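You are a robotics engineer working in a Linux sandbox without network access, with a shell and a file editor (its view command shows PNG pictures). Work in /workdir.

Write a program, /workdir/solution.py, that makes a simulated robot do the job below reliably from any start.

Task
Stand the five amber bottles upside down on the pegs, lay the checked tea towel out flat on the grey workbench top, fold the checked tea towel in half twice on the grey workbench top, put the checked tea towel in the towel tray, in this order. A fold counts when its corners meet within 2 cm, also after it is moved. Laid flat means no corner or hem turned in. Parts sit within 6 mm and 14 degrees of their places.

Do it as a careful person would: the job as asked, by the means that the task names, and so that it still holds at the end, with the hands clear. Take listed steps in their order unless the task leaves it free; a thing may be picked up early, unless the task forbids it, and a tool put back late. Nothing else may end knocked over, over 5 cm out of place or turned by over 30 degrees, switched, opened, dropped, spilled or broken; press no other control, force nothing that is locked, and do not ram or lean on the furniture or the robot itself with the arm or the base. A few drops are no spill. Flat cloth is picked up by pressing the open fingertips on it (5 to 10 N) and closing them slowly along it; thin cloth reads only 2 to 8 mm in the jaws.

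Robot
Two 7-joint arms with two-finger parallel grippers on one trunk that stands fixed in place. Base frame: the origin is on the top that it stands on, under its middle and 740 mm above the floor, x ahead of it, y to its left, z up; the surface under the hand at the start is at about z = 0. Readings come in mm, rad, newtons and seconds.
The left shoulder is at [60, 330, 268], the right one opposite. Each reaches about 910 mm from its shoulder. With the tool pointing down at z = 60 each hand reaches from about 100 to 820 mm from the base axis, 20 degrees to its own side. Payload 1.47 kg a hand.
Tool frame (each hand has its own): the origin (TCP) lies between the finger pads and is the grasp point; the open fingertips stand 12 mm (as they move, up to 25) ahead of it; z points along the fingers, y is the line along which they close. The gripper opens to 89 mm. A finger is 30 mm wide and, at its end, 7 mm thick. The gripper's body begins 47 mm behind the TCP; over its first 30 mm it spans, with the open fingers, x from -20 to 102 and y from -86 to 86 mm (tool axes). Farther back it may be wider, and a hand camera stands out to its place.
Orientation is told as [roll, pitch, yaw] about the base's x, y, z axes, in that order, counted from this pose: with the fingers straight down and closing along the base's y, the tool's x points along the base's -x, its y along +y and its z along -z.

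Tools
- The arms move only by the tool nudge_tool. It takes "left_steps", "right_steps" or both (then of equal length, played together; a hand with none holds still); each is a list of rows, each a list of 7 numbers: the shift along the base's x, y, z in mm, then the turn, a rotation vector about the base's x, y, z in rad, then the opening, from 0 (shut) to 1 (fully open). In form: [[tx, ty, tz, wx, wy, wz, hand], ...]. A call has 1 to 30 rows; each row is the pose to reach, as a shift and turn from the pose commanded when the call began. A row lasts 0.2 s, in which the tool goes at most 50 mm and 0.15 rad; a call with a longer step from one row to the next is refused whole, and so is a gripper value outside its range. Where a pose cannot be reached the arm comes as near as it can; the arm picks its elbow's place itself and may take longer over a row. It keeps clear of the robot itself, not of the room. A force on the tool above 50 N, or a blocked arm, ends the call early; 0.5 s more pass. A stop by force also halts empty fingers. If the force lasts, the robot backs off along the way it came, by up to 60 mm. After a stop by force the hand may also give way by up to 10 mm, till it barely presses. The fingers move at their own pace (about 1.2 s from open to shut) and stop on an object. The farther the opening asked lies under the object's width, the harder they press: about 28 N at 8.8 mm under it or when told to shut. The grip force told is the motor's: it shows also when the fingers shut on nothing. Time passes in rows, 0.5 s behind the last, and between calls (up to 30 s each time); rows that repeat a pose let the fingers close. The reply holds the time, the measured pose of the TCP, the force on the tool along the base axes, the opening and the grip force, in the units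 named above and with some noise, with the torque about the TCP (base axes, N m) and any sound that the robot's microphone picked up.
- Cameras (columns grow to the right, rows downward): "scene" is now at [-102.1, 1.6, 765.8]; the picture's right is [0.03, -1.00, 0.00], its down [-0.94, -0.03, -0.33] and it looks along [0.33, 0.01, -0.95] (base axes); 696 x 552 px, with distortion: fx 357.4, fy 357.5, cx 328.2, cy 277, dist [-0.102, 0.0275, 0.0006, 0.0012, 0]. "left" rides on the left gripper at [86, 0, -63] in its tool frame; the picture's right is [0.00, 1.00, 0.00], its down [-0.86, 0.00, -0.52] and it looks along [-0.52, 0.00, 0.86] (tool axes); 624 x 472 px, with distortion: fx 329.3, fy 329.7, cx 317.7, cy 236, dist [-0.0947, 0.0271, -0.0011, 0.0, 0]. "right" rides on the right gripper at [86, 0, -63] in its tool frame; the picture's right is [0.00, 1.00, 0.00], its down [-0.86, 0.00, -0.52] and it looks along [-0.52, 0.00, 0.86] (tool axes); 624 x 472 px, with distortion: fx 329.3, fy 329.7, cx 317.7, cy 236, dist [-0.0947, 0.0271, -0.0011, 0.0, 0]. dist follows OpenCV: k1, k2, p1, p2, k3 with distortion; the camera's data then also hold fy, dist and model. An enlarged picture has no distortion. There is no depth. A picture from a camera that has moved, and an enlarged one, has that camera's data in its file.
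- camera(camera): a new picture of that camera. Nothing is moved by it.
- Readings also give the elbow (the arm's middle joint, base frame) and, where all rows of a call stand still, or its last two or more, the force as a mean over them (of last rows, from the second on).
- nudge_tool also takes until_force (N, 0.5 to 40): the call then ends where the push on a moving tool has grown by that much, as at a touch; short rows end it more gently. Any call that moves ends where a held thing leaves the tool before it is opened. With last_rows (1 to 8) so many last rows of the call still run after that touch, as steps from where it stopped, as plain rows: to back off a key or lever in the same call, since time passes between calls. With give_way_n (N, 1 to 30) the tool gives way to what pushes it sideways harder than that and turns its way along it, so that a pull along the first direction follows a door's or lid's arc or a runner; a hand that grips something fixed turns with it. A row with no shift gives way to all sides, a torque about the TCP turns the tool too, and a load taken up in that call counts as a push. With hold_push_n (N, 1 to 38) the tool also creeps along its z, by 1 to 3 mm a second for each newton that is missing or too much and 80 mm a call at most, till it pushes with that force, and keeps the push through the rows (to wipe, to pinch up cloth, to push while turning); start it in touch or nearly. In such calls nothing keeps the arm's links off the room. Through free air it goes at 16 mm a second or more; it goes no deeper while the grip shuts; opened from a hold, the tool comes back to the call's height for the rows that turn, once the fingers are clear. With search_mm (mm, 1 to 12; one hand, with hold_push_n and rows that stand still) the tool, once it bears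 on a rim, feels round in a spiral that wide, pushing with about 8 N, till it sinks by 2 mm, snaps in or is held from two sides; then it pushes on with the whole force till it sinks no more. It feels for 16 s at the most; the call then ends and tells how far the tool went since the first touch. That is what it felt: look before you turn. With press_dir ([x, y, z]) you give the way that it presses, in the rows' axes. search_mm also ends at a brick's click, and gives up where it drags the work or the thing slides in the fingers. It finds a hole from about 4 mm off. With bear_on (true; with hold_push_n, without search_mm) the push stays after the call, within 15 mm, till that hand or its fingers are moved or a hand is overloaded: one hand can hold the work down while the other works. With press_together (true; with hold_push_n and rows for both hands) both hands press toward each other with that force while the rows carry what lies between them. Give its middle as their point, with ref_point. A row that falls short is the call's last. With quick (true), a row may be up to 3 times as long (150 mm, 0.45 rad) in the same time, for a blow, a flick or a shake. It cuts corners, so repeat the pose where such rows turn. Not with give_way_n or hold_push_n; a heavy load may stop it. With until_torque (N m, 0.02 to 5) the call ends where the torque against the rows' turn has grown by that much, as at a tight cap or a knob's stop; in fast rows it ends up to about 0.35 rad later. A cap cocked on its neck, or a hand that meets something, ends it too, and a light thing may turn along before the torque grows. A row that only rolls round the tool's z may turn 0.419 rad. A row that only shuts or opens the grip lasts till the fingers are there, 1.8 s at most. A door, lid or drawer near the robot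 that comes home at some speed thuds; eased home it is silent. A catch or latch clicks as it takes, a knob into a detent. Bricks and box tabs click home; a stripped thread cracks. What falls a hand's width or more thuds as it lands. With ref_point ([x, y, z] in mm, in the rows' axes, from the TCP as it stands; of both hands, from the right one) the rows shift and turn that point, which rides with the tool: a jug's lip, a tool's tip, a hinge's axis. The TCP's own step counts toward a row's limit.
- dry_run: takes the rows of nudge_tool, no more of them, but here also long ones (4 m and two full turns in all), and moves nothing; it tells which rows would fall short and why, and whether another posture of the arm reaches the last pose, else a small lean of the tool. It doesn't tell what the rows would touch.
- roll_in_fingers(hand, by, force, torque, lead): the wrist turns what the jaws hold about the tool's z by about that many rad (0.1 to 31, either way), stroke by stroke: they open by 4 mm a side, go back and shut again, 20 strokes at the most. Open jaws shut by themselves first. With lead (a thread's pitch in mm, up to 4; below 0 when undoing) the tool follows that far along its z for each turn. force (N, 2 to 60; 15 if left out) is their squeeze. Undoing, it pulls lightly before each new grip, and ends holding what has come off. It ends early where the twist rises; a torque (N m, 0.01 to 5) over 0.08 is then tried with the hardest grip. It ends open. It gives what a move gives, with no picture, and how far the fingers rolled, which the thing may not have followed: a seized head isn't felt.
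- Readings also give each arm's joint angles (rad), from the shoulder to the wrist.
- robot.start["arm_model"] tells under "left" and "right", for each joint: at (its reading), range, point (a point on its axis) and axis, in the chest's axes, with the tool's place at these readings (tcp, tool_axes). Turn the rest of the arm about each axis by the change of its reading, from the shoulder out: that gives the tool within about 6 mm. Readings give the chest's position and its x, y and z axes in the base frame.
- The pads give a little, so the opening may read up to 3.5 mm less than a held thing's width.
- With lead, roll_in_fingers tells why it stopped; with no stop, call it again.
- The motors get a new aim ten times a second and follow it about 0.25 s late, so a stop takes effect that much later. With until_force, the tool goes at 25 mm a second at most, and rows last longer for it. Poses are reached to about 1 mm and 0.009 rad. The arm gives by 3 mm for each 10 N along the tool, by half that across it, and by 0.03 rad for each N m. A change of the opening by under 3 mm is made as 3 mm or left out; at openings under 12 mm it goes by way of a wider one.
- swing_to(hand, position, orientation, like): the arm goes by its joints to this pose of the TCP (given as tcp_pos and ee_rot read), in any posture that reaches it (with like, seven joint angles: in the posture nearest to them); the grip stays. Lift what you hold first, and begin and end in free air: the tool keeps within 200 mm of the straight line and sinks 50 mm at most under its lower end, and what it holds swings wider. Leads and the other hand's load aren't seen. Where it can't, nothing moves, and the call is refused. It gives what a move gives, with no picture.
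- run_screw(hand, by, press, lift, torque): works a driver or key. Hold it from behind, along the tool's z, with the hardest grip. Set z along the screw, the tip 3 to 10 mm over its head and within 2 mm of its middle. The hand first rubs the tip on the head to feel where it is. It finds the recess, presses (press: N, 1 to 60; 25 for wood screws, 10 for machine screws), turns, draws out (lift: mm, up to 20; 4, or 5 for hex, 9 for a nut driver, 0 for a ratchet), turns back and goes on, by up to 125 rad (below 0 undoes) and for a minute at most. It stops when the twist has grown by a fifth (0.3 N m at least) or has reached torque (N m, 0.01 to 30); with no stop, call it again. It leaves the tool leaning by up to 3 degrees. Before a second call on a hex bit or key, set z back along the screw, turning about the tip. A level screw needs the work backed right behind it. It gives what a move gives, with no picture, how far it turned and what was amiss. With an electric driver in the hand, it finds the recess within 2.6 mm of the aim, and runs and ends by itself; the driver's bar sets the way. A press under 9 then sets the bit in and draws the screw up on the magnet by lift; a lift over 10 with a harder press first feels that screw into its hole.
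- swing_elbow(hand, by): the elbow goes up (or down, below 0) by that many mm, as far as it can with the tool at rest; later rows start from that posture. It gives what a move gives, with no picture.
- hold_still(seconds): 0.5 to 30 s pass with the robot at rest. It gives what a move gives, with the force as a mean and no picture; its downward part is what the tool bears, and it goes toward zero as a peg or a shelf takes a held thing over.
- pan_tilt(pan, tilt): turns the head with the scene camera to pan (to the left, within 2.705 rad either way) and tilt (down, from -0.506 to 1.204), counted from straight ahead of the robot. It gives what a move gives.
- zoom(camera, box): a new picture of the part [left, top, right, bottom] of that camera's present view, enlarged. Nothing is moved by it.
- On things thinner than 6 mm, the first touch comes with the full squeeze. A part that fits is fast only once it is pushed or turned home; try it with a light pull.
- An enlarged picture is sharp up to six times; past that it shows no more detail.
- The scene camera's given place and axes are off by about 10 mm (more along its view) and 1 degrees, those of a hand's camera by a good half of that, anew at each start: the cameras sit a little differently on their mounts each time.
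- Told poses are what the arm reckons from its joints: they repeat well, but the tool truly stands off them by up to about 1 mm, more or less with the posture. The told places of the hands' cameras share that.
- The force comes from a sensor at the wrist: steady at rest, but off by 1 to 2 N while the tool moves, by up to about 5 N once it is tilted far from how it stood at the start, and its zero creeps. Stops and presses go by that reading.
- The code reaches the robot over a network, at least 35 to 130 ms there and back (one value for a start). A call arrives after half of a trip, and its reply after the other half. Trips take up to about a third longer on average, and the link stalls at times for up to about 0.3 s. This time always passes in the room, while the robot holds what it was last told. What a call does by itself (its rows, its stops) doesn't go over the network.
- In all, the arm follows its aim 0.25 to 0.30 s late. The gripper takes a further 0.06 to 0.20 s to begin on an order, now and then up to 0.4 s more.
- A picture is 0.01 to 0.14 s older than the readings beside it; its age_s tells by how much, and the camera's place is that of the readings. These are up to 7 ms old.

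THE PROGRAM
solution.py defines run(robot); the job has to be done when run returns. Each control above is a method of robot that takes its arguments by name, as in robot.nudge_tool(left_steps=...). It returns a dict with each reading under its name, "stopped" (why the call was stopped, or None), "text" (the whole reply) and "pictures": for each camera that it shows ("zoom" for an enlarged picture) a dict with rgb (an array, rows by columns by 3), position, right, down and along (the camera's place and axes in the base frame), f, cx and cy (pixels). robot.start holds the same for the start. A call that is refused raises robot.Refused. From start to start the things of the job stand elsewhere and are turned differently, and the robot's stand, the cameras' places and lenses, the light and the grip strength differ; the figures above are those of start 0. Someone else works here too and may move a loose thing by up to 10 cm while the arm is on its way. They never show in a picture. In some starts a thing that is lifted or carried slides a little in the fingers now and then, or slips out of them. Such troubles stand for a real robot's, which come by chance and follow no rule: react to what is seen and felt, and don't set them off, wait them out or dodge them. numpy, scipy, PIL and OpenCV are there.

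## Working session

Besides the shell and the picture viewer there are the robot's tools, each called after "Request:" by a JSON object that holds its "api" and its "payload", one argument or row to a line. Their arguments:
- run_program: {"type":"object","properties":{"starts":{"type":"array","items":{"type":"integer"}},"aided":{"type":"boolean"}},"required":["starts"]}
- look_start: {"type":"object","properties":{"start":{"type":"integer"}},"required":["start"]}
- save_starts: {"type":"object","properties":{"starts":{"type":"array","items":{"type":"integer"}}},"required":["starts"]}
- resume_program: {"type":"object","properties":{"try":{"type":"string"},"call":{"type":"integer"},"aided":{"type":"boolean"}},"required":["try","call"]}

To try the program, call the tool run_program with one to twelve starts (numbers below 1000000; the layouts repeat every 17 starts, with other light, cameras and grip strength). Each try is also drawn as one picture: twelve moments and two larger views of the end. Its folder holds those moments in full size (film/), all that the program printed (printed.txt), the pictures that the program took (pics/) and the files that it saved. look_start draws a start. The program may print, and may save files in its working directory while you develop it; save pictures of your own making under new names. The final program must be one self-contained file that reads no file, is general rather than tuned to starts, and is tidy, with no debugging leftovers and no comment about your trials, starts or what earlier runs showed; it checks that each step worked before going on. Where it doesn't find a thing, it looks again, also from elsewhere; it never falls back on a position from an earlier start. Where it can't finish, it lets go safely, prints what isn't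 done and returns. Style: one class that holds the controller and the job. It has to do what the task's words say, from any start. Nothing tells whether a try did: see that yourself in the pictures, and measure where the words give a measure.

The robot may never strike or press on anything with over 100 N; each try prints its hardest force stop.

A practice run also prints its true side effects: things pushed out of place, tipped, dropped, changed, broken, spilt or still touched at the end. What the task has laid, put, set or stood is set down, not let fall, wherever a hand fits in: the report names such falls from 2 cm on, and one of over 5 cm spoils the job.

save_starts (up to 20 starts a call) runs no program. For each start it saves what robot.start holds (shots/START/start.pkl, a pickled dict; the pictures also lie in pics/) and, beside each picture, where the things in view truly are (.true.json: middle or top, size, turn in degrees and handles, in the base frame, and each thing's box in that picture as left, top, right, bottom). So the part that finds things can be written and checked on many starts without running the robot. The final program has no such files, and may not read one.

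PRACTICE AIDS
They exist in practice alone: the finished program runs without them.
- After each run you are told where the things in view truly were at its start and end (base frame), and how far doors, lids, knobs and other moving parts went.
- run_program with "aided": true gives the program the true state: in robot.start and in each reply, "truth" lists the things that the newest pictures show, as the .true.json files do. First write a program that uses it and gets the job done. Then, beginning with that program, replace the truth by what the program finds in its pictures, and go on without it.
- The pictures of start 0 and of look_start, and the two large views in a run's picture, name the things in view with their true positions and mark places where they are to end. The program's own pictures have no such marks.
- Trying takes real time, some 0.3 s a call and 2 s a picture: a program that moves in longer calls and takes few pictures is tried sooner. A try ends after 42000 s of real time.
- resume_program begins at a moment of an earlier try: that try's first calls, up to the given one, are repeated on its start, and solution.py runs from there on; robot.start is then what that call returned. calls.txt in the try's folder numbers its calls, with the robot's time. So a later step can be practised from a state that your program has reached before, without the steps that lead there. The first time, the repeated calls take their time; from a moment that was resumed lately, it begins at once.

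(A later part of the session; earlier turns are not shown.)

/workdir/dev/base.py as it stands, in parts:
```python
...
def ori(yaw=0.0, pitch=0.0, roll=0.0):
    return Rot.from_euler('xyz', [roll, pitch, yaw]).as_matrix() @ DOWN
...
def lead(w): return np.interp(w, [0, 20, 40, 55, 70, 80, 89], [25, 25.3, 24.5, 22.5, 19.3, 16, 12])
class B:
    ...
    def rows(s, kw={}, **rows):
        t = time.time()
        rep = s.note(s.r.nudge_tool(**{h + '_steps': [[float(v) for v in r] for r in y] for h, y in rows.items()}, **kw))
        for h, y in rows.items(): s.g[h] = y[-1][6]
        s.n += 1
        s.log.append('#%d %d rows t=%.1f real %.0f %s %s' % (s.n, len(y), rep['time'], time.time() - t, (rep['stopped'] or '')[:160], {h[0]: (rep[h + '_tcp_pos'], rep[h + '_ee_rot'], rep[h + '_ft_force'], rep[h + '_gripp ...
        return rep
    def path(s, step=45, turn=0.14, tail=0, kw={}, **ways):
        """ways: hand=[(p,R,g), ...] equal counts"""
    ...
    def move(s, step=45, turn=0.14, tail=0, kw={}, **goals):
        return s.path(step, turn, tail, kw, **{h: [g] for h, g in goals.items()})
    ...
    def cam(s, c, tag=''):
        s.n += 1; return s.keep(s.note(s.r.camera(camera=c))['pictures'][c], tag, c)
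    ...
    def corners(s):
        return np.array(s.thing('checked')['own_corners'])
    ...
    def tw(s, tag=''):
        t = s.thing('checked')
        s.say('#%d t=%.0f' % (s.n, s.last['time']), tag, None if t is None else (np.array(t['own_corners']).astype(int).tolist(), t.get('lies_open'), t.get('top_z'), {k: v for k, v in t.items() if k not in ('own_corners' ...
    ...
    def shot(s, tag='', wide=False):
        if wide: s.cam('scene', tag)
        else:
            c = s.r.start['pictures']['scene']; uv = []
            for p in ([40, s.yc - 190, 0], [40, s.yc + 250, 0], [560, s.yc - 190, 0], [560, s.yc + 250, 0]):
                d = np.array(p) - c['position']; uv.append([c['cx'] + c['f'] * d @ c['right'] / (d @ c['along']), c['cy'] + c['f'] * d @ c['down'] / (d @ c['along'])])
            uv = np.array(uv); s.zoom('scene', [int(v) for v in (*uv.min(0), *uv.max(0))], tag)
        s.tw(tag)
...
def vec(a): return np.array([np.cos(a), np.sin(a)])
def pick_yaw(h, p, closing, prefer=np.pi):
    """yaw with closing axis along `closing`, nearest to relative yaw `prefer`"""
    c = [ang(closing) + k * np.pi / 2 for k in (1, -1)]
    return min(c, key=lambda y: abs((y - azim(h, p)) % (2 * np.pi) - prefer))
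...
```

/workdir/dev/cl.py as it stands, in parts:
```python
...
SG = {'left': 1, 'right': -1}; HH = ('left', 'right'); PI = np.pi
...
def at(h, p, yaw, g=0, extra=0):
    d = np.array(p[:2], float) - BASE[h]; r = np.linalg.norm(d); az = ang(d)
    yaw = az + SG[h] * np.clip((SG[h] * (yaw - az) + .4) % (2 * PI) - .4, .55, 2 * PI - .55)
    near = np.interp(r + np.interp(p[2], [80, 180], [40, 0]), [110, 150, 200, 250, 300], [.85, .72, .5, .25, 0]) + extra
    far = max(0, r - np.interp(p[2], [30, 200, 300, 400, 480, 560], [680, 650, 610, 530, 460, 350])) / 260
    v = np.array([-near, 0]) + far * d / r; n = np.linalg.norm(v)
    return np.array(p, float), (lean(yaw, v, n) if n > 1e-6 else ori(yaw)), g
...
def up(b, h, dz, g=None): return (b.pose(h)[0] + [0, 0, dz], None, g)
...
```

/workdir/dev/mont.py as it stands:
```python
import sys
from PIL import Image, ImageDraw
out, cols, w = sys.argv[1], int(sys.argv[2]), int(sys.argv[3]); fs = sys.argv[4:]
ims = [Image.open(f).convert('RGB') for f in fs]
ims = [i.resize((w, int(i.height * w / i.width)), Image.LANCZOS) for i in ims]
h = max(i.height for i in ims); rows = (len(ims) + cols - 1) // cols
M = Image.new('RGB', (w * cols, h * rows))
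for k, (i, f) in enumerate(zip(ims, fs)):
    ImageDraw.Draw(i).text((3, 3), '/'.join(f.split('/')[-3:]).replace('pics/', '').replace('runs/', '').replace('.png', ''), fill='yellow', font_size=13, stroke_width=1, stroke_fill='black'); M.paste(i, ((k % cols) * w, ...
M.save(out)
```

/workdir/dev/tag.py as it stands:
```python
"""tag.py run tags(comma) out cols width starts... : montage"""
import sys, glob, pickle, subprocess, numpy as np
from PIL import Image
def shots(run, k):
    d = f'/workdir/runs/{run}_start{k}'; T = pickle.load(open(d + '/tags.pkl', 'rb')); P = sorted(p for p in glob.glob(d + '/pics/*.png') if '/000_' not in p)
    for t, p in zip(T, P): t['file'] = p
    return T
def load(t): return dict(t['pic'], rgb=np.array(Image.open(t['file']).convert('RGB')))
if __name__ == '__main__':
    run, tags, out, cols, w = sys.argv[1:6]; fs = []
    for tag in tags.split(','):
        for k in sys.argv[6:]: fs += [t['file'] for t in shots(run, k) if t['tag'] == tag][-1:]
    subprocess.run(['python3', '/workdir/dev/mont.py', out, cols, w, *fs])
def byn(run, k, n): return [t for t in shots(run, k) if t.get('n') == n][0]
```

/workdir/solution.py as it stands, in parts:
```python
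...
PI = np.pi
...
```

View /tmp/m.png

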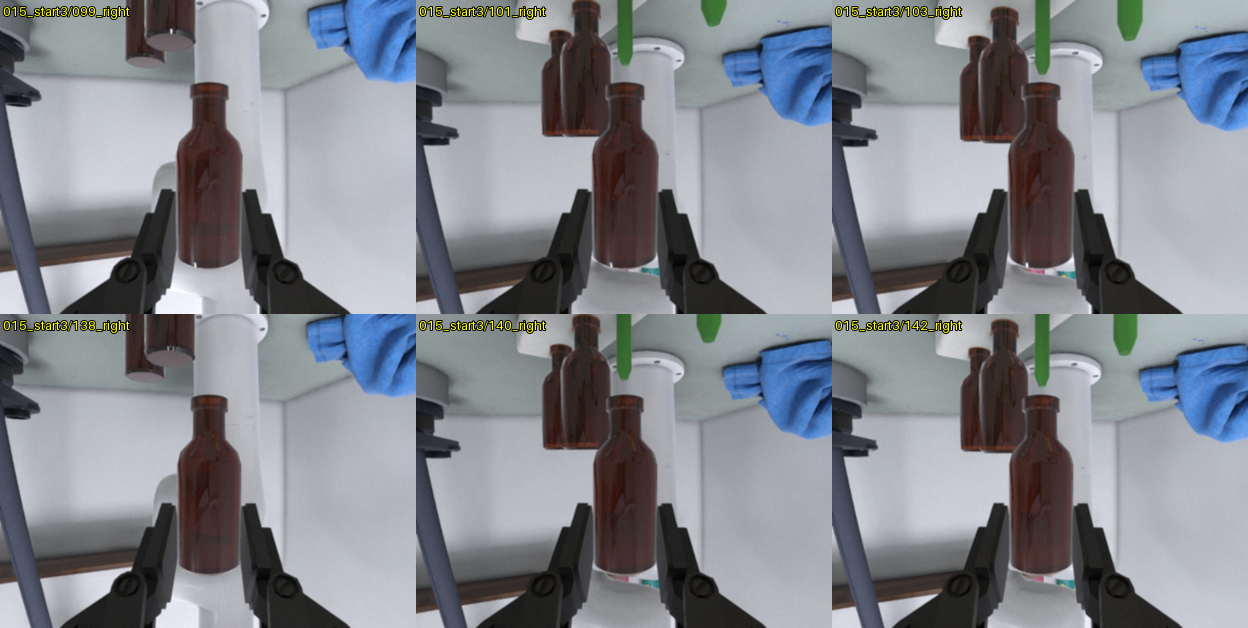

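```bash
cd /workdir; for k in 13 9 5 3 2 7 12 0 1 8 11 14; do echo "== $k"; grep -E " (flat|fold1|p2|hang2|half|over|fold2|tray|hang3) \(|^fold2|^w1|^carry|^w3" runs/013_start$k/log.txt | sed 's/^#[0-9]* t=[0-9]* //' | cut -c1-125; done
```

```text
== 13
w3 54 2
flat ([[107, -77, 1], [544, -56, 2], [534, 255, 1], [102, 221, 1]], 0.99, 16.0, '') w 59.7 60.0
w1 44
fold1 ([[526, -35, 1], [520, -22, 1], [206, -28, 3], [223, -25, 3]], 0.51, 15.0, '') w 55.7 55.7
fold2 A
p2 ([[494, -32, 1], [492, -24, 1], [238, -29, 3], [255, -25, 4]], 0.41, 33.0, '') w 10.4 4.4
hang2 ([[312, -35, 28], [306, -22, 11], [299, -39, 10], [299, -35, 37]], 0.06, 182.0, '') w 10.1 4.4
fold2 ([[397, -45, 2], [354, -23, 1], [350, -40, 3], [372, -36, 4]], 0.29, 21.0, '') w 65.5 65.5
carry spine
hang3 ([[297, 333, 96], [296, 352, 68], [287, 348, 67], [279, 351, 91]], 0.09, 213.0, '') w 5.5 11.6
tray ([[339, 314, 9], [303, 328, 5], [301, 318, 8], [326, 325, 8]], 0.26, 32.0, '') w 60.0 60.4
== 9
w3 72 2
flat ([[114, -81, 1], [541, -39, 1], [516, 273, 6], [105, 195, 1]], 0.98, 18.0, '') w 59.5 59.5
w1 36
fold1 ([[396, 1, 1], [375, 33, 1], [224, -38, 24], [228, -32, 36]], 0.21, 46.0, '') w 56.0 55.6
fold2 C
p2 ([[390, 6, 1], [373, 33, 1], [231, -39, 24], [234, -32, 36]], 0.2, 46.0, '') w 34.3 33.9
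half ([[397, 1, 1], [375, 32, 1], [229, -41, 25], [233, -34, 36]], 0.2, 46.0, '') w 0.0 0.0
over ([[397, 1, 1], [375, 32, 1], [229, -41, 25], [233, -34, 36]], 0.2, 46.0, '') w 0.0 0.0
fold2 ([[397, 1, 1], [375, 32, 1], [229, -41, 25], [233, -34, 36]], 0.2, 46.0, '') w 66.5 65.5
== 5
w3 64 -14
flat ([[105, -84, 3], [530, -62, 2], [520, 231, 1], [90, 212, 1]], 0.95, 18.0, '') w 60.5 59.5
w1 50
fold1 ([[525, -43, 2], [521, -46, 1], [206, -47, 2], [218, -42, 3]], 0.5, 14.0, '') w 55.5 56.5
fold2 B
p2 ([[493, -41, 2], [489, -44, 1], [249, -50, 2], [257, -43, 3]], 0.39, 36.0, '') w 91.5 91.2
hang2 ([[483, -46, 2], [482, -49, 1], [244, -45, 2], [258, -39, 3]], 0.38, 37.0, '') w 4.8 7.5
fold2 ([[433, -59, 2], [425, -60, 1], [374, -57, 4], [387, -50, 6]], 0.24, 26.0, '') w 66.0 65.5
carry side
hang3 ([[420, 406, 22], [412, 412, 24], [423, 258, 171], [433, 261, 210]], 0.1, 210.0, '') w 12.0 3.2
tray ([[370, 397, 5], [352, 399, 5], [238, 271, 7], [238, 275, 8]], 0.22, 33.0, '') w 60.0 60.5
== 3
w3 56 -24
flat ([[101, -80, 1], [523, -56, 3], [507, 197, 9], [112, 187, 1]], 0.88, 28.0, '') w 59.6 60.1
== 2
w3 54 2
flat ([[105, -74, 1], [524, -84, 3], [536, 224, 4], [99, 220, 1]], 0.97, 23.0, '') w 60.5 59.6
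w1 36
fold1 ([[527, -30, 1], [519, -20, 1], [210, -26, 1], [223, -21, 9]], 0.52, 18.0, '') w 56.5 55.6
fold2 E
p2 ([[513, -27, 1], [499, -20, 1], [215, -22, 1], [231, -18, 5]], 0.44, 22.0, '') w 4.4 3.6
hang2 ([[338, -52, 37], [427, 78, 1], [226, 5, 1], [283, -43, 59]], 0.22, 167.0, '') w 4.4 2.7
fold2 ([[421, -72, 13], [462, 73, 1], [276, 25, 1], [364, -35, 1]], 0.32, 35.0, '') w 65.9 66.4
== 7
w3 72 2
flat ([[106, -77, 1], [529, -68, 2], [527, 239, 1], [105, 204, 1]], 0.96, 21.0, '') w 60.0 60.4
w1 50
fold1 ([[525, -41, 1], [516, -32, 1], [201, -33, 4], [226, -28, 11]], 0.5, 17.0, '') w 55.6 56.4
fold2 C
p2 ([[507, -17, 1], [506, -17, 1], [214, -29, 4], [239, -24, 11]], 0.48, 21.0, '') w 9.2 4.8
half ([[331, -19, 126], [398, 167, 24], [430, 13, 3], [453, -30, 1]], 0.27, 159.0, '') w 5.2 2.0
over ([[388, -81, 1], [378, 138, 19], [438, 12, 1], [466, -32, 3]], 0.25, 48.0, '') w 5.2 2.4
fold2 ([[391, -91, 1], [379, 134, 19], [442, 12, 2], [470, -31, 2]], 0.28, 42.0, '') w 65.6 65.6
== 12
w3 64 -14
flat ([[105, -83, 2], [536, -43, 5], [508, 265, 8], [96, 214, 1]], 0.97, 21.0, '') w 60.5 60.0
w1 44
fold1 ([[524, -48, 1], [519, -43, 1], [206, -43, 1], [219, -43, 7]], 0.51, 17.0, '') w 56.3 56.0
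fold2 A
p2 ([[488, -49, 2], [486, -47, 1], [244, -49, 1], [262, -49, 6]], 0.4, 38.0, '') w 4.8 4.8
hang2 ([[315, -49, 30], [307, -47, 27], [305, -57, 25], [300, -61, 51]], 0.06, 185.0, '') w 4.8 4.8
fold2 ([[388, -61, 2], [375, -53, 1], [370, -62, 1], [390, -65, 7]], 0.27, 25.0, '') w 66.4 65.6
carry side
hang3 ([[415, 418, 5], [374, 453, 27], [454, 291, 165], [454, 280, 190]], 0.15, 206.0, '') w 5.1 3.5
tray ([[376, 361, 5], [335, 399, 5], [296, 276, 5], [275, 271, 21]], 0.23, 41.0, '') w 60.0 59.5
== 0
w3 56 -24
flat ([[505, -112, 11], [113, -127, 3], [121, 142, 35], [297, -95, 1]], 0.44, 36.0, '') w 59.5 59.5
== 1
w3 54 2
flat ([[70, -210, 1], [516, -233, 10], [549, 65, 3], [106, 86, 1]], 0.98, 11.0, '') w 60.3 60.3
w1 50
fold1 ([[202, 38, 1], [208, 31, 1], [521, 38, 1], [509, 36, 6]], 0.51, 17.0, '') w 55.7 55.7
fold2 C
p2 ([[220, 36, 1], [225, 28, 1], [510, 25, 1], [496, 17, 3]], 0.47, 25.0, '') w 4.1 4.3
half ([[417, 72, 14], [423, -19, 1], [387, -185, 27], [324, 33, 141]], 0.25, 164.0, '') w 3.5 4.1
over ([[426, 79, 12], [430, -18, 1], [346, -147, 25], [377, 114, 28]], 0.25, 40.0, '') w 3.5 4.1
fold2 ([[425, 80, 12], [431, -17, 1], [368, -153, 18], [369, 125, 18]], 0.27, 42.0, '') w 66.4 65.5
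== 8
w3 72 2
flat ([[90, -182, 1], [516, -204, 1], [534, 107, 6], [113, 93, 1]], 0.97, 15.0, '') w 60.0 60.5
w1 44
fold1 ([[210, 55, 1], [214, 50, 1], [528, 52, 2], [507, 54, 4]], 0.51, 15.0, '') w 56.5 56.0
fold2 A
p2 ([[244, 56, 1], [247, 52, 1], [505, 51, 1], [477, 49, 6]], 0.41, 36.0, '') w 4.5 4.0
hang2 ([[302, 64, 30], [307, 65, 29], [338, 44, 3], [319, 63, 40]], 0.07, 183.0, '') w 4.5 4.0
fold2 ([[372, 70, 3], [372, 67, 4], [343, 53, 1], [397, 67, 10]], 0.27, 22.0, '') w 66.0 66.0
carry spine
hang3 ([[195, 406, 88], [200, 404, 85], [212, 388, 52], [202, 400, 82]], 0.08, 206.0, '') w 11.2 12.0
tray ([[286, 403, 9], [284, 399, 11], [252, 387, 5], [294, 386, 9]], 0.27, 29.0, '') w 60.5 60.0
== 11
w3 64 -14
flat ([[519, -246, 20], [123, -176, 1], [111, 104, 5], [560, 52, 0]], 0.93, 24.0, '') w 60.4 60.0
w1 36
fold1 ([[475, -89, 3], [337, 69, 1], [546, 30, -78], [530, 16, 1]], 0.28, 62.0, '') w 56.0 56.0
== 14
w3 56 -24
flat ([[85, -178, 1], [508, -203, 3], [532, 107, 1], [112, 103, 1]], 0.97, 20.0, '') w 60.3 59.7
w1 50
fold1 ([[210, 66, 1], [215, 63, 1], [528, 64, 4], [509, 60, 3]], 0.52, 16.0, '') w 56.1 56.1
fold2 E
p2 ([[219, 57, 2], [223, 55, 1], [516, 63, 2], [499, 57, 3]], 0.45, 17.0, '') w 6.3 3.6
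hang2 ([[236, 82, 51], [237, 23, 1], [382, 33, 2], [331, 84, 45]], 0.17, 168.0, '') w 2.4 3.6
fold2 ([[353, 86, 1], [294, 23, 1], [407, 34, 1], [415, 99, 11]], 0.31, 29.0, '') w 66.0 66.0
```

```bash
cd /workdir; python3 dev/tag.py 013 flat,fold1,fold2,stack /tmp/m.png 4 400 13 12 8 14
```

```text
(no output)
```

View /tmp/m.png

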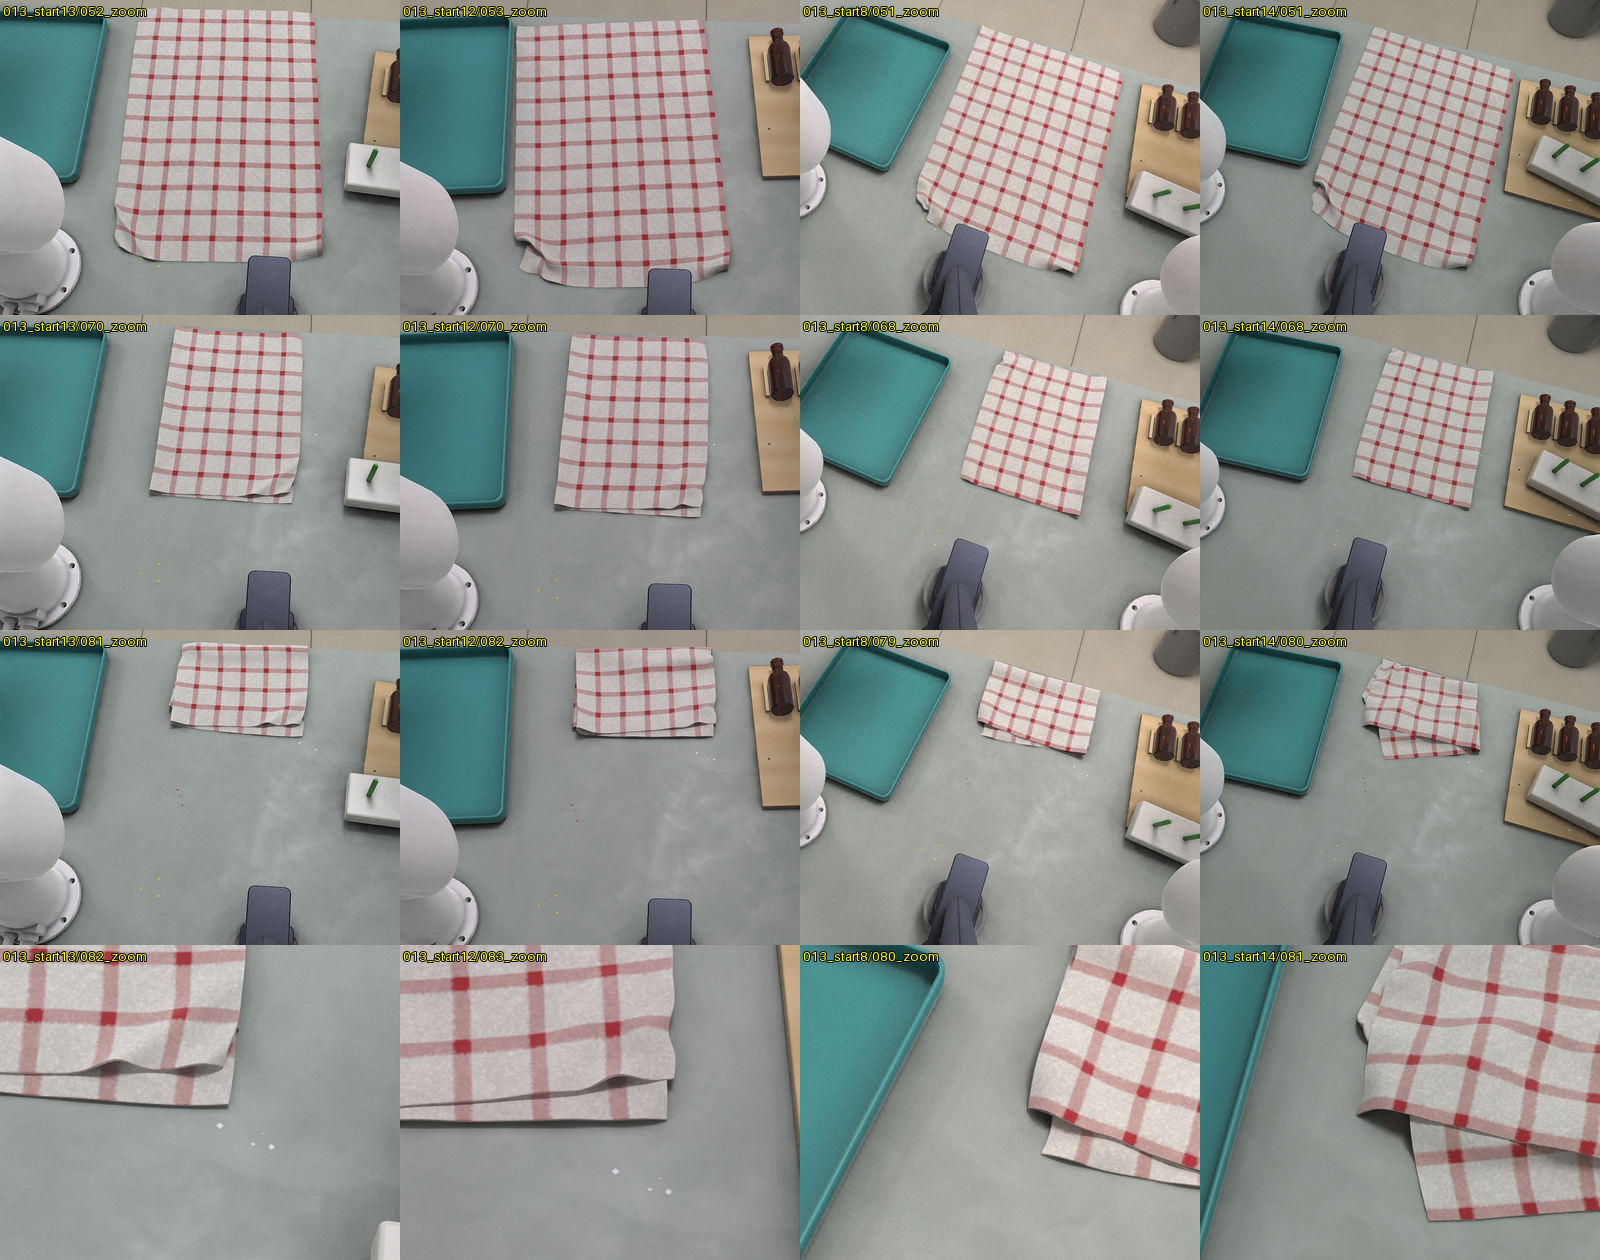

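```bash
cd /workdir; python3 dev/tag.py 013 heap,tip,laid,freed /tmp/m.png 4 400 13 5 8 14; grep -n " flat (" runs/013_start{13,8,12,5}/log.txt | cut -c1-70
```

```text
runs/013_start13/log.txt:37:#40 t=83 flat ([[107, -77, 1], [544, -56, 
runs/013_start8/log.txt:36:#39 t=92 flat ([[90, -182, 1], [516, -204, 
runs/013_start12/log.txt:37:#40 t=92 flat ([[105, -83, 2], [536, -43, 
runs/013_start5/log.txt:37:#40 t=94 flat ([[105, -84, 3], [530, -62, 2
```

View /tmp/m.png

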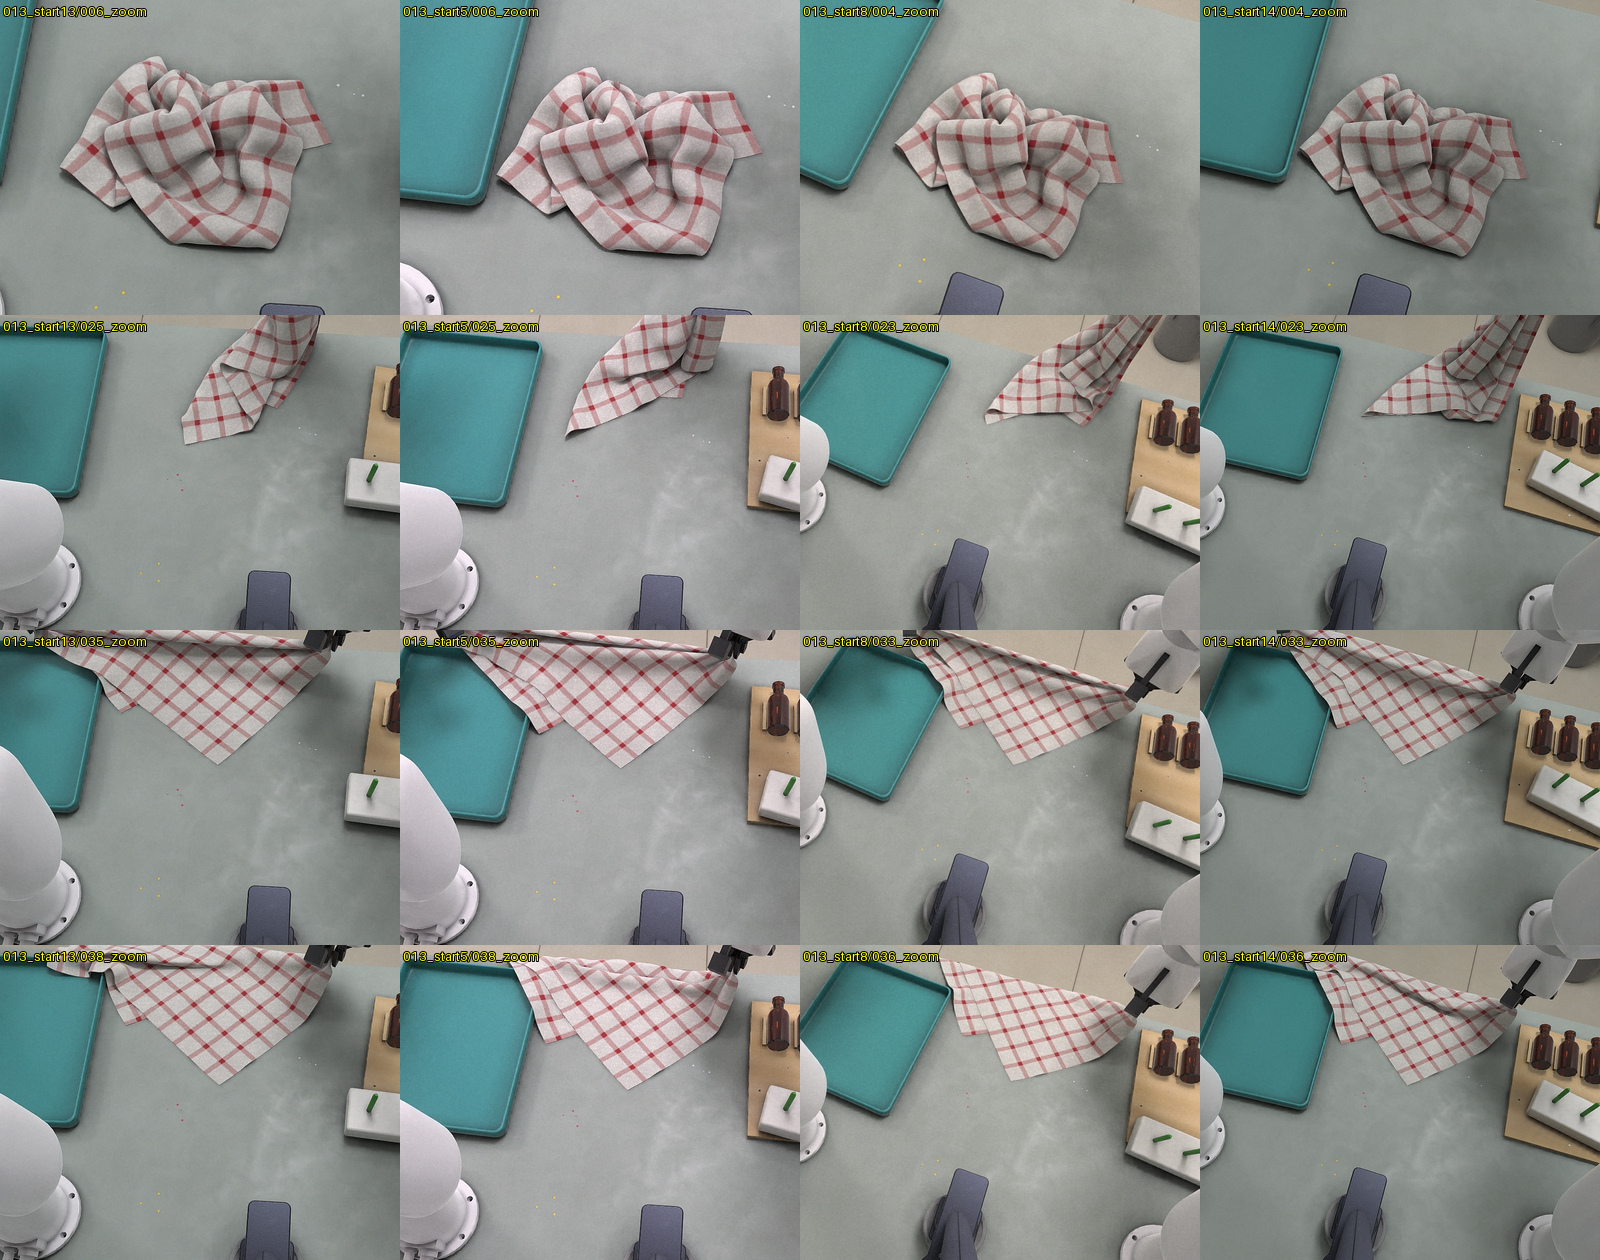

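```bash
cd /workdir; sed -n 36,42p runs/013_start8/calls.txt | cut -c1-120; cat > dev/e11.py <<'E'
def pair(b, pts, a, s, yaw, step=25, tail=0):
    return b.path(step=step, tail=tail, **{h: [at(h, [*(np.array(q[:2]) + SG[h] * vec(a + PI / 2) * s / 2), q[2]], yaw[h] + a) for q in pts] for h in HH})
def peek(b, h, c, tag, yaw=None):
    yaw = PI if yaw is None else yaw
    b.move(tail=1, **{h: at(h, [c[0] + 40, c[1], 110], yaw, 1)}); b.cam(h, tag); b.tw(tag)
def spread(b, h, tip, out, w0=44, w1=84, f=4, inset=12):
    u = vec(out); p = tip[:2] - u * (inset + w0 / 2 + 3.5); y = pick_yaw(h, p, u)
    b.path(tail=1, **{h: [at(h, [*p, 100], y, w0 / 88.8), ([*p, lead(w0) + 6], ori(y), None)]})
    n = 6; ws = np.linspace(w0, w1, n + 1)[1:]
    b.rows(kw=dict(hold_push_n=f), **{h: [[0, 0, 0, 0, 0, 0, w0 / 88.8]] * 6 + [[*(u * (w - w0) / 2), lead(w) - lead(w0), 0, 0, 0, w / 88.8] for w in [*ws, w1, w1]]})
    b.path(**{h: [up(b, h, 70)]})
def job(b):
    b.yc = yc = -47; b.shot('flat', True); c = b.corners()
    peek(b, 'left', c[3], 'before')
    for i in range(2):
        spread(b, 'left', b.corners()[3], 3 * PI / 4 - .05)
        peek(b, 'left', c[3], 'spread')
    b.path(left=[at('left', [440, 250, 300], PI, 1)]); b.shot('flat2', True)
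E
cat dev/base.py dev/cl.py dev/e11.py > solution.py; python3 -m py_compile solution.py
```

```text
36 86.3 s nudge_tool
37 88.5 s nudge_tool
38 92.0 s nudge_tool
39 92.1 s zoom
40 96.7 s swing_to
41 98.1 s swing_to
42 100.5 s nudge_tool
```

Request:
{"api": "resume_program", "payload": {
  "try": "013_start8",
  "call": 39,
  "aided": true
}}

```text
start 8: the program ran to its end; ended at 128 s after 15 calls; force stops 0; side effects: none; picture: runs/016_start8/film.png
truly, at the start (base frame, mm): draining rack middle [240.0, -384.0, 50.0], turned -96.0 degrees; amber bottle middle [453.0, -493.0, 27.0], turned 91.0 degrees; amber bottle middle [452.0, -438.0, 27.0], turned 91.0 degrees; amber bottle middle [451.0, -386.0, 27.0], turned 91.0 degrees; amber bottle middle [450.0, -334.0, 27.0], turned 91.0 degrees; amber bottle middle [449.0, -285.0, 27.0], turned 91.0 degrees; checked tea towel middle [261.0, 10.0, 19.0], its own corners [[270.0, -132.0, 1.0], [325.0, -11.0, 2.0], [210.0, 99.0, 1.0], [189.0, -33.0, 1.0]], 27% lying open; grey workbench top top [123.0, -72.0, 0.0], turned 90.0 degrees; towel tray top [307.0, 286.0, 4.0], turned 85.0 degrees; rinsing board middle [377.0, -389.0, 8.0], turned 91.0 degrees
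truly, at the end (base frame, mm): draining rack middle [240.0, -384.0, 50.0], turned -96.0 degrees; amber bottle middle [453.0, -493.0, 27.0], turned 91.0 degrees; amber bottle middle [452.0, -438.0, 27.0], turned 91.0 degrees; amber bottle middle [451.0, -386.0, 27.0], turned 91.0 degrees; amber bottle middle [450.0, -334.0, 27.0], turned 91.0 degrees; amber bottle middle [449.0, -285.0, 27.0], turned 91.0 degrees; checked tea towel middle [277.0, -21.0, 1.0], its own corners [[67.0, -159.0, 1.0], [490.0, -188.0, 1.0], [514.0, 123.0, 7.0], [60.0, 147.0, 1.0]], 99% lying open; grey workbench top top [123.0, -72.0, 0.0], turned 90.0 degrees; towel tray top [307.0, 286.0, 4.0], turned 85.0 degrees; towel tray middle [307.0, 286.0, 13.0], turned 85.0 degrees; rinsing board middle [377.0, -389.0, 8.0], turned 91.0 degrees
```

```bash
cd /workdir; cut -c1-210 runs/016_start8/log.txt; python3 dev/mont.py /tmp/m.png 3 520 $(ls runs/016_start8/pics/*left.png | tail -3)
```

```text
#1 t=92 flat ([[90, -182, 1], [516, -204, 1], [534, 107, 6], [113, 93, 1]], 0.97, 15.0, '') w 60.0 60.5
#2 13 rows t=95.9 real 12 stopped in row 12 (left hand): the arm was blocked (upper arm on something outside); the commanded pose is now the measured one {'l': ([210.3, 116.9, 147.3], [0.014, -0.084, 2.861], [-
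#3 t=96 before ([[90, -182, 1], [516, -204, 1], [534, 107, 6], [113, 93, 1]], 0.97, 15.0, '') w 88.8 60.5
#4 19 rows t=100.5 real 16  {'l': ([138.5, 65.4, 30.3], [0.004, 0.002, 0.736], [-0.3, -0.3, 0.1], 44.0, [15.2, 317.0, 561.9], [0.614, -0.229, 0.775, 2.92, 0.408, 0.417, -1.407])}
#5 14 rows t=104.0 real 30  {'l': ([125.3, 79.8, 15.0], [-0.005, 0.001, 0.736], [0.2, -1.4, 4.0], 84.5, [18.8, 314.0, 562.0], [0.66, -0.201, 0.794, 2.981, 0.456, 0.328, -1.395])}
#6 2 rows t=105.2 real 9  {'l': ([124.4, 80.8, 83.8], [-0.002, 0.001, 0.737], [-0.2, -0.1, -0.1], 83.5, [-51.0, 395.1, 536.2], [0.778, -0.578, 0.649, 2.943, 0.51, 0.744, -1.45])}
#7 19 rows t=110.2 real 15 stopped in row 18 (left hand): the arm was blocked (upper arm on something outside); the commanded pose is now the measured one {'l': ([147.3, 91.4, 105.9], [0.015, -0.086, 2.93], [-0
#8 t=110 spread ([[70, -162, 2], [495, -193, 1], [521, 118, 7], [77, 129, 1]], 0.99, 15.0, '') w 88.8 60.5
#9 19 rows t=114.8 real 15  {'l': ([102.6, 101.4, 30.0], [0.005, -0.003, 0.738], [0.0, -0.2, 0.1], 43.5, [-10.0, 366.9, 555.0], [0.908, -0.386, 0.663, 3.054, 0.546, 0.464, -1.37])}
#10 14 rows t=119.0 real 35  {'l': ([89.0, 115.3, 14.8], [0.003, -0.002, 0.733], [-0.4, 0.5, 5.9], 85.2, [8.1, 363.0, 559.0], [1.052, -0.333, 0.585, 3.112, 0.539, 0.363, -1.307])}
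#11 2 rows t=120.0 real 8  {'l': ([88.9, 116.2, 83.2], [-0.002, 0.002, 0.733], [0.1, -0.2, -0.3], 84.0, [-37.8, 471.0, 511.0], [1.103, -0.768, 0.464, 3.081, 0.44, 0.822, -1.267])}
#12 19 rows t=124.5 real 14  {'l': ([153.2, 93.1, 110.2], [0.004, -0.087, -3.136], [-0.4, -0.3, -0.2], 88.8, [-111.0, 363.9, 509.0], [0.412, -0.742, 0.784, 2.868, 0.691, 1.019, 0.618])}
#13 t=124 spread ([[67, -159, 1], [490, -188, 1], [514, 123, 7], [60, 147, 1]], 0.99, 15.0, '') w 88.8 60.5
#14 9 rows t=127.8 real 11  {'l': ([439.0, 248.3, 299.8], [-0.004, -0.002, 3.14], [-0.3, -0.3, -0.3], 88.8, [18.1, 311.9, 561.9], [-0.091, -0.319, 0.264, 2.147, 0.08, 1.309, 0.138])}
#15 t=128 flat2 ([[67, -159, 1], [490, -188, 1], [514, 123, 7], [60, 147, 1]], 0.99, 15.0, '') w 88.8 60.5
```

View /tmp/m.png

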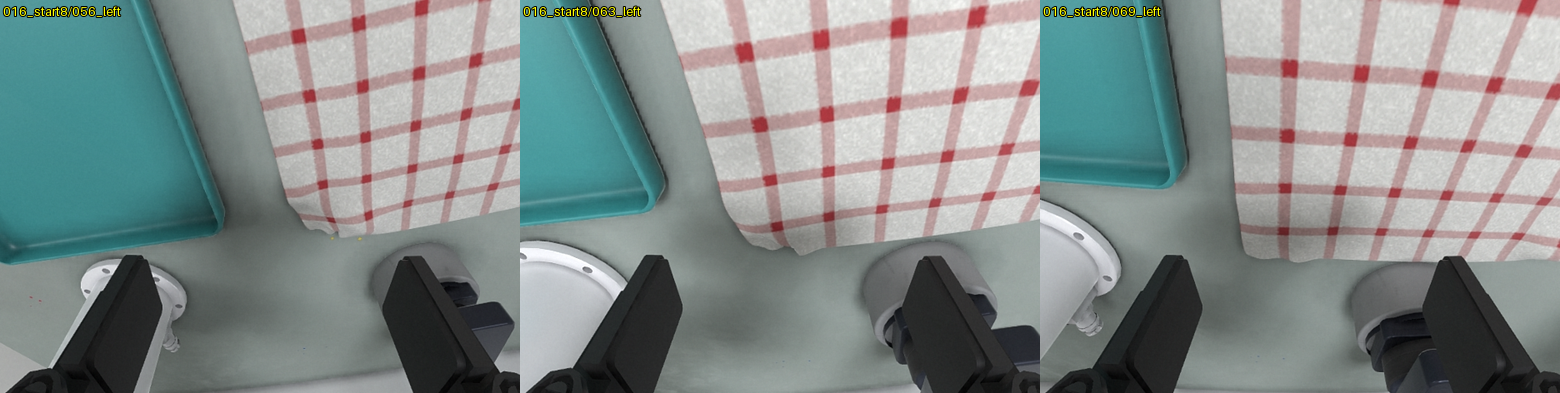

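```bash
cd /workdir; grep -h "blocked" runs/01[0-6]*/log.txt | sed 's/.*measured one//' | cut -c1-330 | tail -6; cat dev/kin.py dev/mock.py dev/fit.py
```

```text
 r[380.7, -362.9, 241.0][0.108, 0.452, -3.1] F[-0.4, 0.0, -0.9] w36.0 q[-0.14, -0.92, 0.07, 2.88, 0.01, 0.72, -0.11]

 r[350.2, -468.3, 211.7][-0.056, 0.372, -2.805] F[0.2, -0.3, -0.3] w49.9 q[0.28, -0.96, -0.85, 2.72, -0.47, 0.96, -0.5]

 {'l': ([210.3, 116.9, 147.3], [0.014, -0.084, 2.861], [-0.1, -0.4, 0.0], 88.8, [-128.0, 316.9, 498.8], [0.126, -0.805, 0.759, 2.77, 0.62, 1.178, 0.117])}
 {'l': ([147.3, 91.4, 105.9], [0.015, -0.086, 2.93], [-0.2, -0.3, 0.0], 88.8, [-120.9, 358.1, 502.9], [0.374, -0.766, 0.853, 2.866, 0.747, 1.038, 0.386])}
import numpy as np, pickle
from scipy.spatial.transform import Rotation as Rot
class Arm:
    def __init__(s, m, chest):
        s.at = np.array(m['at']); s.lim = np.array(m['range']); s.pt = np.array(m['point']) + chest; s.ax = np.array(m['axis'])
        s.ax /= np.linalg.norm(s.ax, axis=1)[:, None]
        s.tcp = np.array(m['tcp']) + chest; s.R = Rot.from_matrix(np.array(m['tool_axes']).T).as_matrix()
    def fk(s, q):
        R = np.eye(3); t = np.zeros(3); P = []; A = []
        for p, a, d in zip(s.pt, s.ax, q - s.at):
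            P.append(R @ p + t); A.append(R @ a)
            K = np.array([[0, -a[2], a[1]], [a[2], 0, -a[0]], [-a[1], a[0], 0]]); M = np.eye(3) + np.sin(d) * K + (1 - np.cos(d)) * K @ K
            t = R @ (p - M @ p) + t; R = R @ M
        return R @ s.tcp + t, R @ s.R, np.array(P), np.array(A)
    def ik(s, q, p, R, W=np.ones(7)):
        q = np.array(q, float)
        for i in range(60):
            t, M, P, A = s.fk(q)
            e = np.r_[(p - t) / 300, Rot.from_matrix(R @ M.T).as_rotvec()]
            if np.abs(e).max() < 1e-3: break
            J = np.vstack([np.cross(A, t - P).T / 300, A.T]) * W
            free = np.ones(7)
            for _ in range(2):
                Jf = J * free
                d = W * free * (Jf.T @ np.linalg.solve(Jf @ Jf.T + 1e-3 * np.eye(6), e))
                hit = ((q + d < s.lim[:, 0] + .02) & (d < 0)) | ((q + d > s.lim[:, 1] - .02) & (d > 0))
                if not hit.any(): break
                free[hit] = 0
            q = np.clip(q + d * min(1, 0.1 / np.abs(d).max()), s.lim[:, 0], s.lim[:, 1])
        return q, np.linalg.norm(e[:3]) * 300, np.linalg.norm(e[3:])
def seg_dist(a, b, c, d):
    t = np.linspace(0, 1, 9)[:, None]
    return np.linalg.norm((a + (b - a) * t)[:, None] - (c + (d - c) * t)[None], axis=2).min()
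def caps(arm, q):
    t, R, P, A = arm.fk(q); z = R[:, 2]; x = R[:, 0]; y = R[:, 1]
    return [('fing', t + 15 * z, t - 40 * z, 30), ('link', t - 55 * z - 45 * y, t - 55 * z + 45 * y, 25), ('body', t - 85 * z, t - 240 * z, 52), ('cam', t + 86 * x - 63 * z, t + 40 * x - 130 * z, 22), ('wrist', t - 247 * z, P[5], 60), ('fore', P[5], P[3], 60), ('upper', P[3], P[1], 60), ('base', P[1] * [1, 1, 0], P[1], 60)]
class Mock:
    """kinematics only"""
    class Refused(Exception): pass
    def __init__(s, k, verbose=True):
        s.start = pickle.load(open(f'/workdir/shots/{k}/start.pkl', 'rb')); s.v = verbose
        import json; s.truth = json.load(open(f'/workdir/shots/{k}/pics/000_scene.true.json'))['things']; s.start['truth'] = s.truth
        s.arm = {h: Arm(s.start['arm_model'][h], np.array(s.start['chest position'])) for h in ('left', 'right')}
        s.q = {h: np.array(s.start[h + '_joint angles']) for h in s.arm}; s.w = {h: 88.8 for h in s.arm}; s.t = 0; s.n = 0
    def rep(s, **k):
        r = dict(stopped=None, text='', time=s.t, pictures={}, truth=s.truth)
        for h in s.arm:
            t, R, P, A = s.arm[h].fk(s.q[h])
            r.update({h + '_tcp_pos': t.round(1).tolist(), h + '_ee_rot': Rot.from_matrix(R @ np.diag([-1., 1, -1])).as_euler('xyz').round(3).tolist(), h + '_ft_force': [0, 0, 0], h + '_gripper_width': s.w[h], h + '_elbow': P[3].round().tolist(), h + '_joint angles': s.q[h].round(3).tolist()})
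        r.update(k); return r
    def nudge_tool(s, left_steps=None, right_steps=None, **kw):
        s.n += 1; rows = {h: r for h, r in (('left', left_steps), ('right', right_steps)) if r}; org = {h: s.arm[h].fk(s.q[h])[:2] for h in rows}
        notes = {}; gap = (1e9,); eb = 1e9
        for i in range(len(next(iter(rows.values())))):
            for h in rows:
                r = np.array(rows[h][i]); pr = np.array(rows[h][i - 1]) if i else np.zeros(7)
                if np.linalg.norm(r[:3] - pr[:3]) > (150 if kw.get('quick') else 50) or (Rot.from_rotvec(r[3:6]) * Rot.from_rotvec(pr[3:6]).inv()).magnitude() > 0.15: notes['STEP'] = i
                q0 = s.q[h]; s.q[h], ep, er = s.arm[h].ik(s.q[h], org[h][0] + r[:3], Rot.from_rotvec(r[3:6]).as_matrix() @ org[h][1]); s.w[h] = max(3, r[6] * 88.8)
                if ep > 2 or er > .02: notes.setdefault('SHORT ' + h, (i, round(ep), round(er, 2)))
                if np.abs(s.q[h] - q0).max() > 0.45: notes.setdefault('FAST ' + h, i)
                if (np.minimum(s.q[h] - s.arm[h].lim[:, 0], s.arm[h].lim[:, 1] - s.q[h]) < 0.05).any(): notes.setdefault('LIMIT ' + h, (i, int(np.argmin(np.minimum(s.q[h] - s.arm[h].lim[:, 0], s.arm[h].lim[:, 1] - s.q[h]))) + 1))
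                eb = min(eb, s.arm[h].fk(s.q[h])[2][3][0])
            gap = min(gap, min((round(seg_dist(a[1], a[2], b[1], b[2]) - a[3] - b[3]), a[0], b[0]) for a in caps(s.arm['left'], s.q['left']) for b in caps(s.arm['right'], s.q['right'])))
            s.t += 0.2
        s.t += 0.6; r = s.rep()
        if gap[0] < 25: notes['GAP'] = gap
        if eb < -100: notes['ELBOW'] = round(eb)
        if s.v or notes: print(s.n, notes, *[h[0] + str(np.round(r[h + '_tcp_pos']).astype(int).tolist()) + (str(np.round(r[h + '_joint angles'], 2).tolist()) if s.v else '') for h in rows])
        return r
    def camera(s, camera): s.n += 1; return s.rep(pictures={camera: s.start['pictures'][camera]})
    def zoom(s, camera, box): s.n += 1; return s.rep(pictures={'zoom': s.start['pictures'][camera]})
    def hold_still(s, seconds): s.n += 1; return s.rep()
    def pan_tilt(s, **k): s.n += 1; return s.rep()
    def swing_to(s, hand, position, orientation, like):
        s.n += 1; R = Rot.from_euler('xyz', orientation).as_matrix() @ np.diag([-1., 1, -1])
        s.q[hand], ep, er = s.arm[hand].ik(like, np.array(position), R); s.t += 3
        if s.v or ep > 2: print(s.n, 'swing', hand, round(ep), np.round(like, 2), s.q[hand].round(2))
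        return s.rep()
import sys, os; sys.path.insert(0, '/workdir/dev'); from kin import *
g = {}; exec(open(sys.argv[1]).read(), g); os.chdir('/tmp')
for k in sys.argv[3:]: g['run'](Mock(int(k), sys.argv[2] == 'v'))
import json, numpy as np, cv2, sys
from PIL import Image
def rect(c,s,yaw):
    a=np.radians(yaw); u=np.array([np.cos(a),np.sin(a)]); v=np.array([-u[1],u[0]])
    return np.array([np.array(c[:2])+i*u*s[0]/2+j*v*s[1]/2 for i,j in((1,1),(1,-1),(-1,-1),(-1,1))])
def px(p): return np.stack([(600-p[:,1])/2,(600-p[:,0])/2],1).round().astype(np.int32)
L,W=float(sys.argv[1]),float(sys.argv[2]); ims=[]
for k in range(17):
    from lay import things; T=things(k)
    g=lambda n,key='centre':[t for t in T if n in t['name'] and key in t][0]
    im=np.full((350,600,3),255,np.uint8); cost=np.zeros((350,600),np.uint8)
    top=g('workbench','top'); edge=top['top'][0]+405
    m=np.zeros((350,600),np.uint8); cv2.fillPoly(m,[px(rect(top['top'],top['size'],top['yaw']))],1); im[m==0]=200
    for n,col,w in(('rinsing',(200,160,100),1),('draining',(0,200,0),3),('tray',(0,150,150),3)):
        if not any(n in t['name'] for t in T): continue
        t=dict([t for t in T if n in t['name']][-1]); t.setdefault('centre',t.get('top')); t['size']=[250,310] if n=='tray' else t['size']; P=px(rect(t['centre'],t['size'],t['yaw'])); cv2.fillPoly(im,[P],col); cv2.fillPoly(cost,[P],w)
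    for c,r in(((60,330),63),((60,-330),63),((0,0),45),((40,0),25)):
        cv2.circle(im,tuple(px(np.array([c]))[0].tolist()),r//2,(90,90,90),-1); cv2.circle(cost,tuple(px(np.array([c]))[0].tolist()),r//2,5,-1)
    cost[m==0]=3
    best=(1e9,)
    for a in range(-20,21,2):
        for x in range(260,330,5):
            for y in range(-100,160,4):
                P=px(rect((x,y),(L+10,W+10),a)); mm=np.zeros_like(cost); cv2.fillPoly(mm,[P],1)
                c=int(cost[mm>0].sum())*4+abs(a)*2+(330-x)*.1
                if c<best[0]: best=(c,x,y,a)
    cv2.polylines(im,[px(rect(best[1:3],(L,W),best[3]))],True,(255,0,0),1); cv2.putText(im,str(k),(10,30),0,1,(0,0,0),2)
    print(k,edge,best); ims.append(im[:,50:550])
ims.append(ims[0]*0)
Image.fromarray(np.vstack([np.hstack(ims[i:i+3]) for i in range(0,18,3)])).resize((1200,1680)).save('/tmp/m.png')
```

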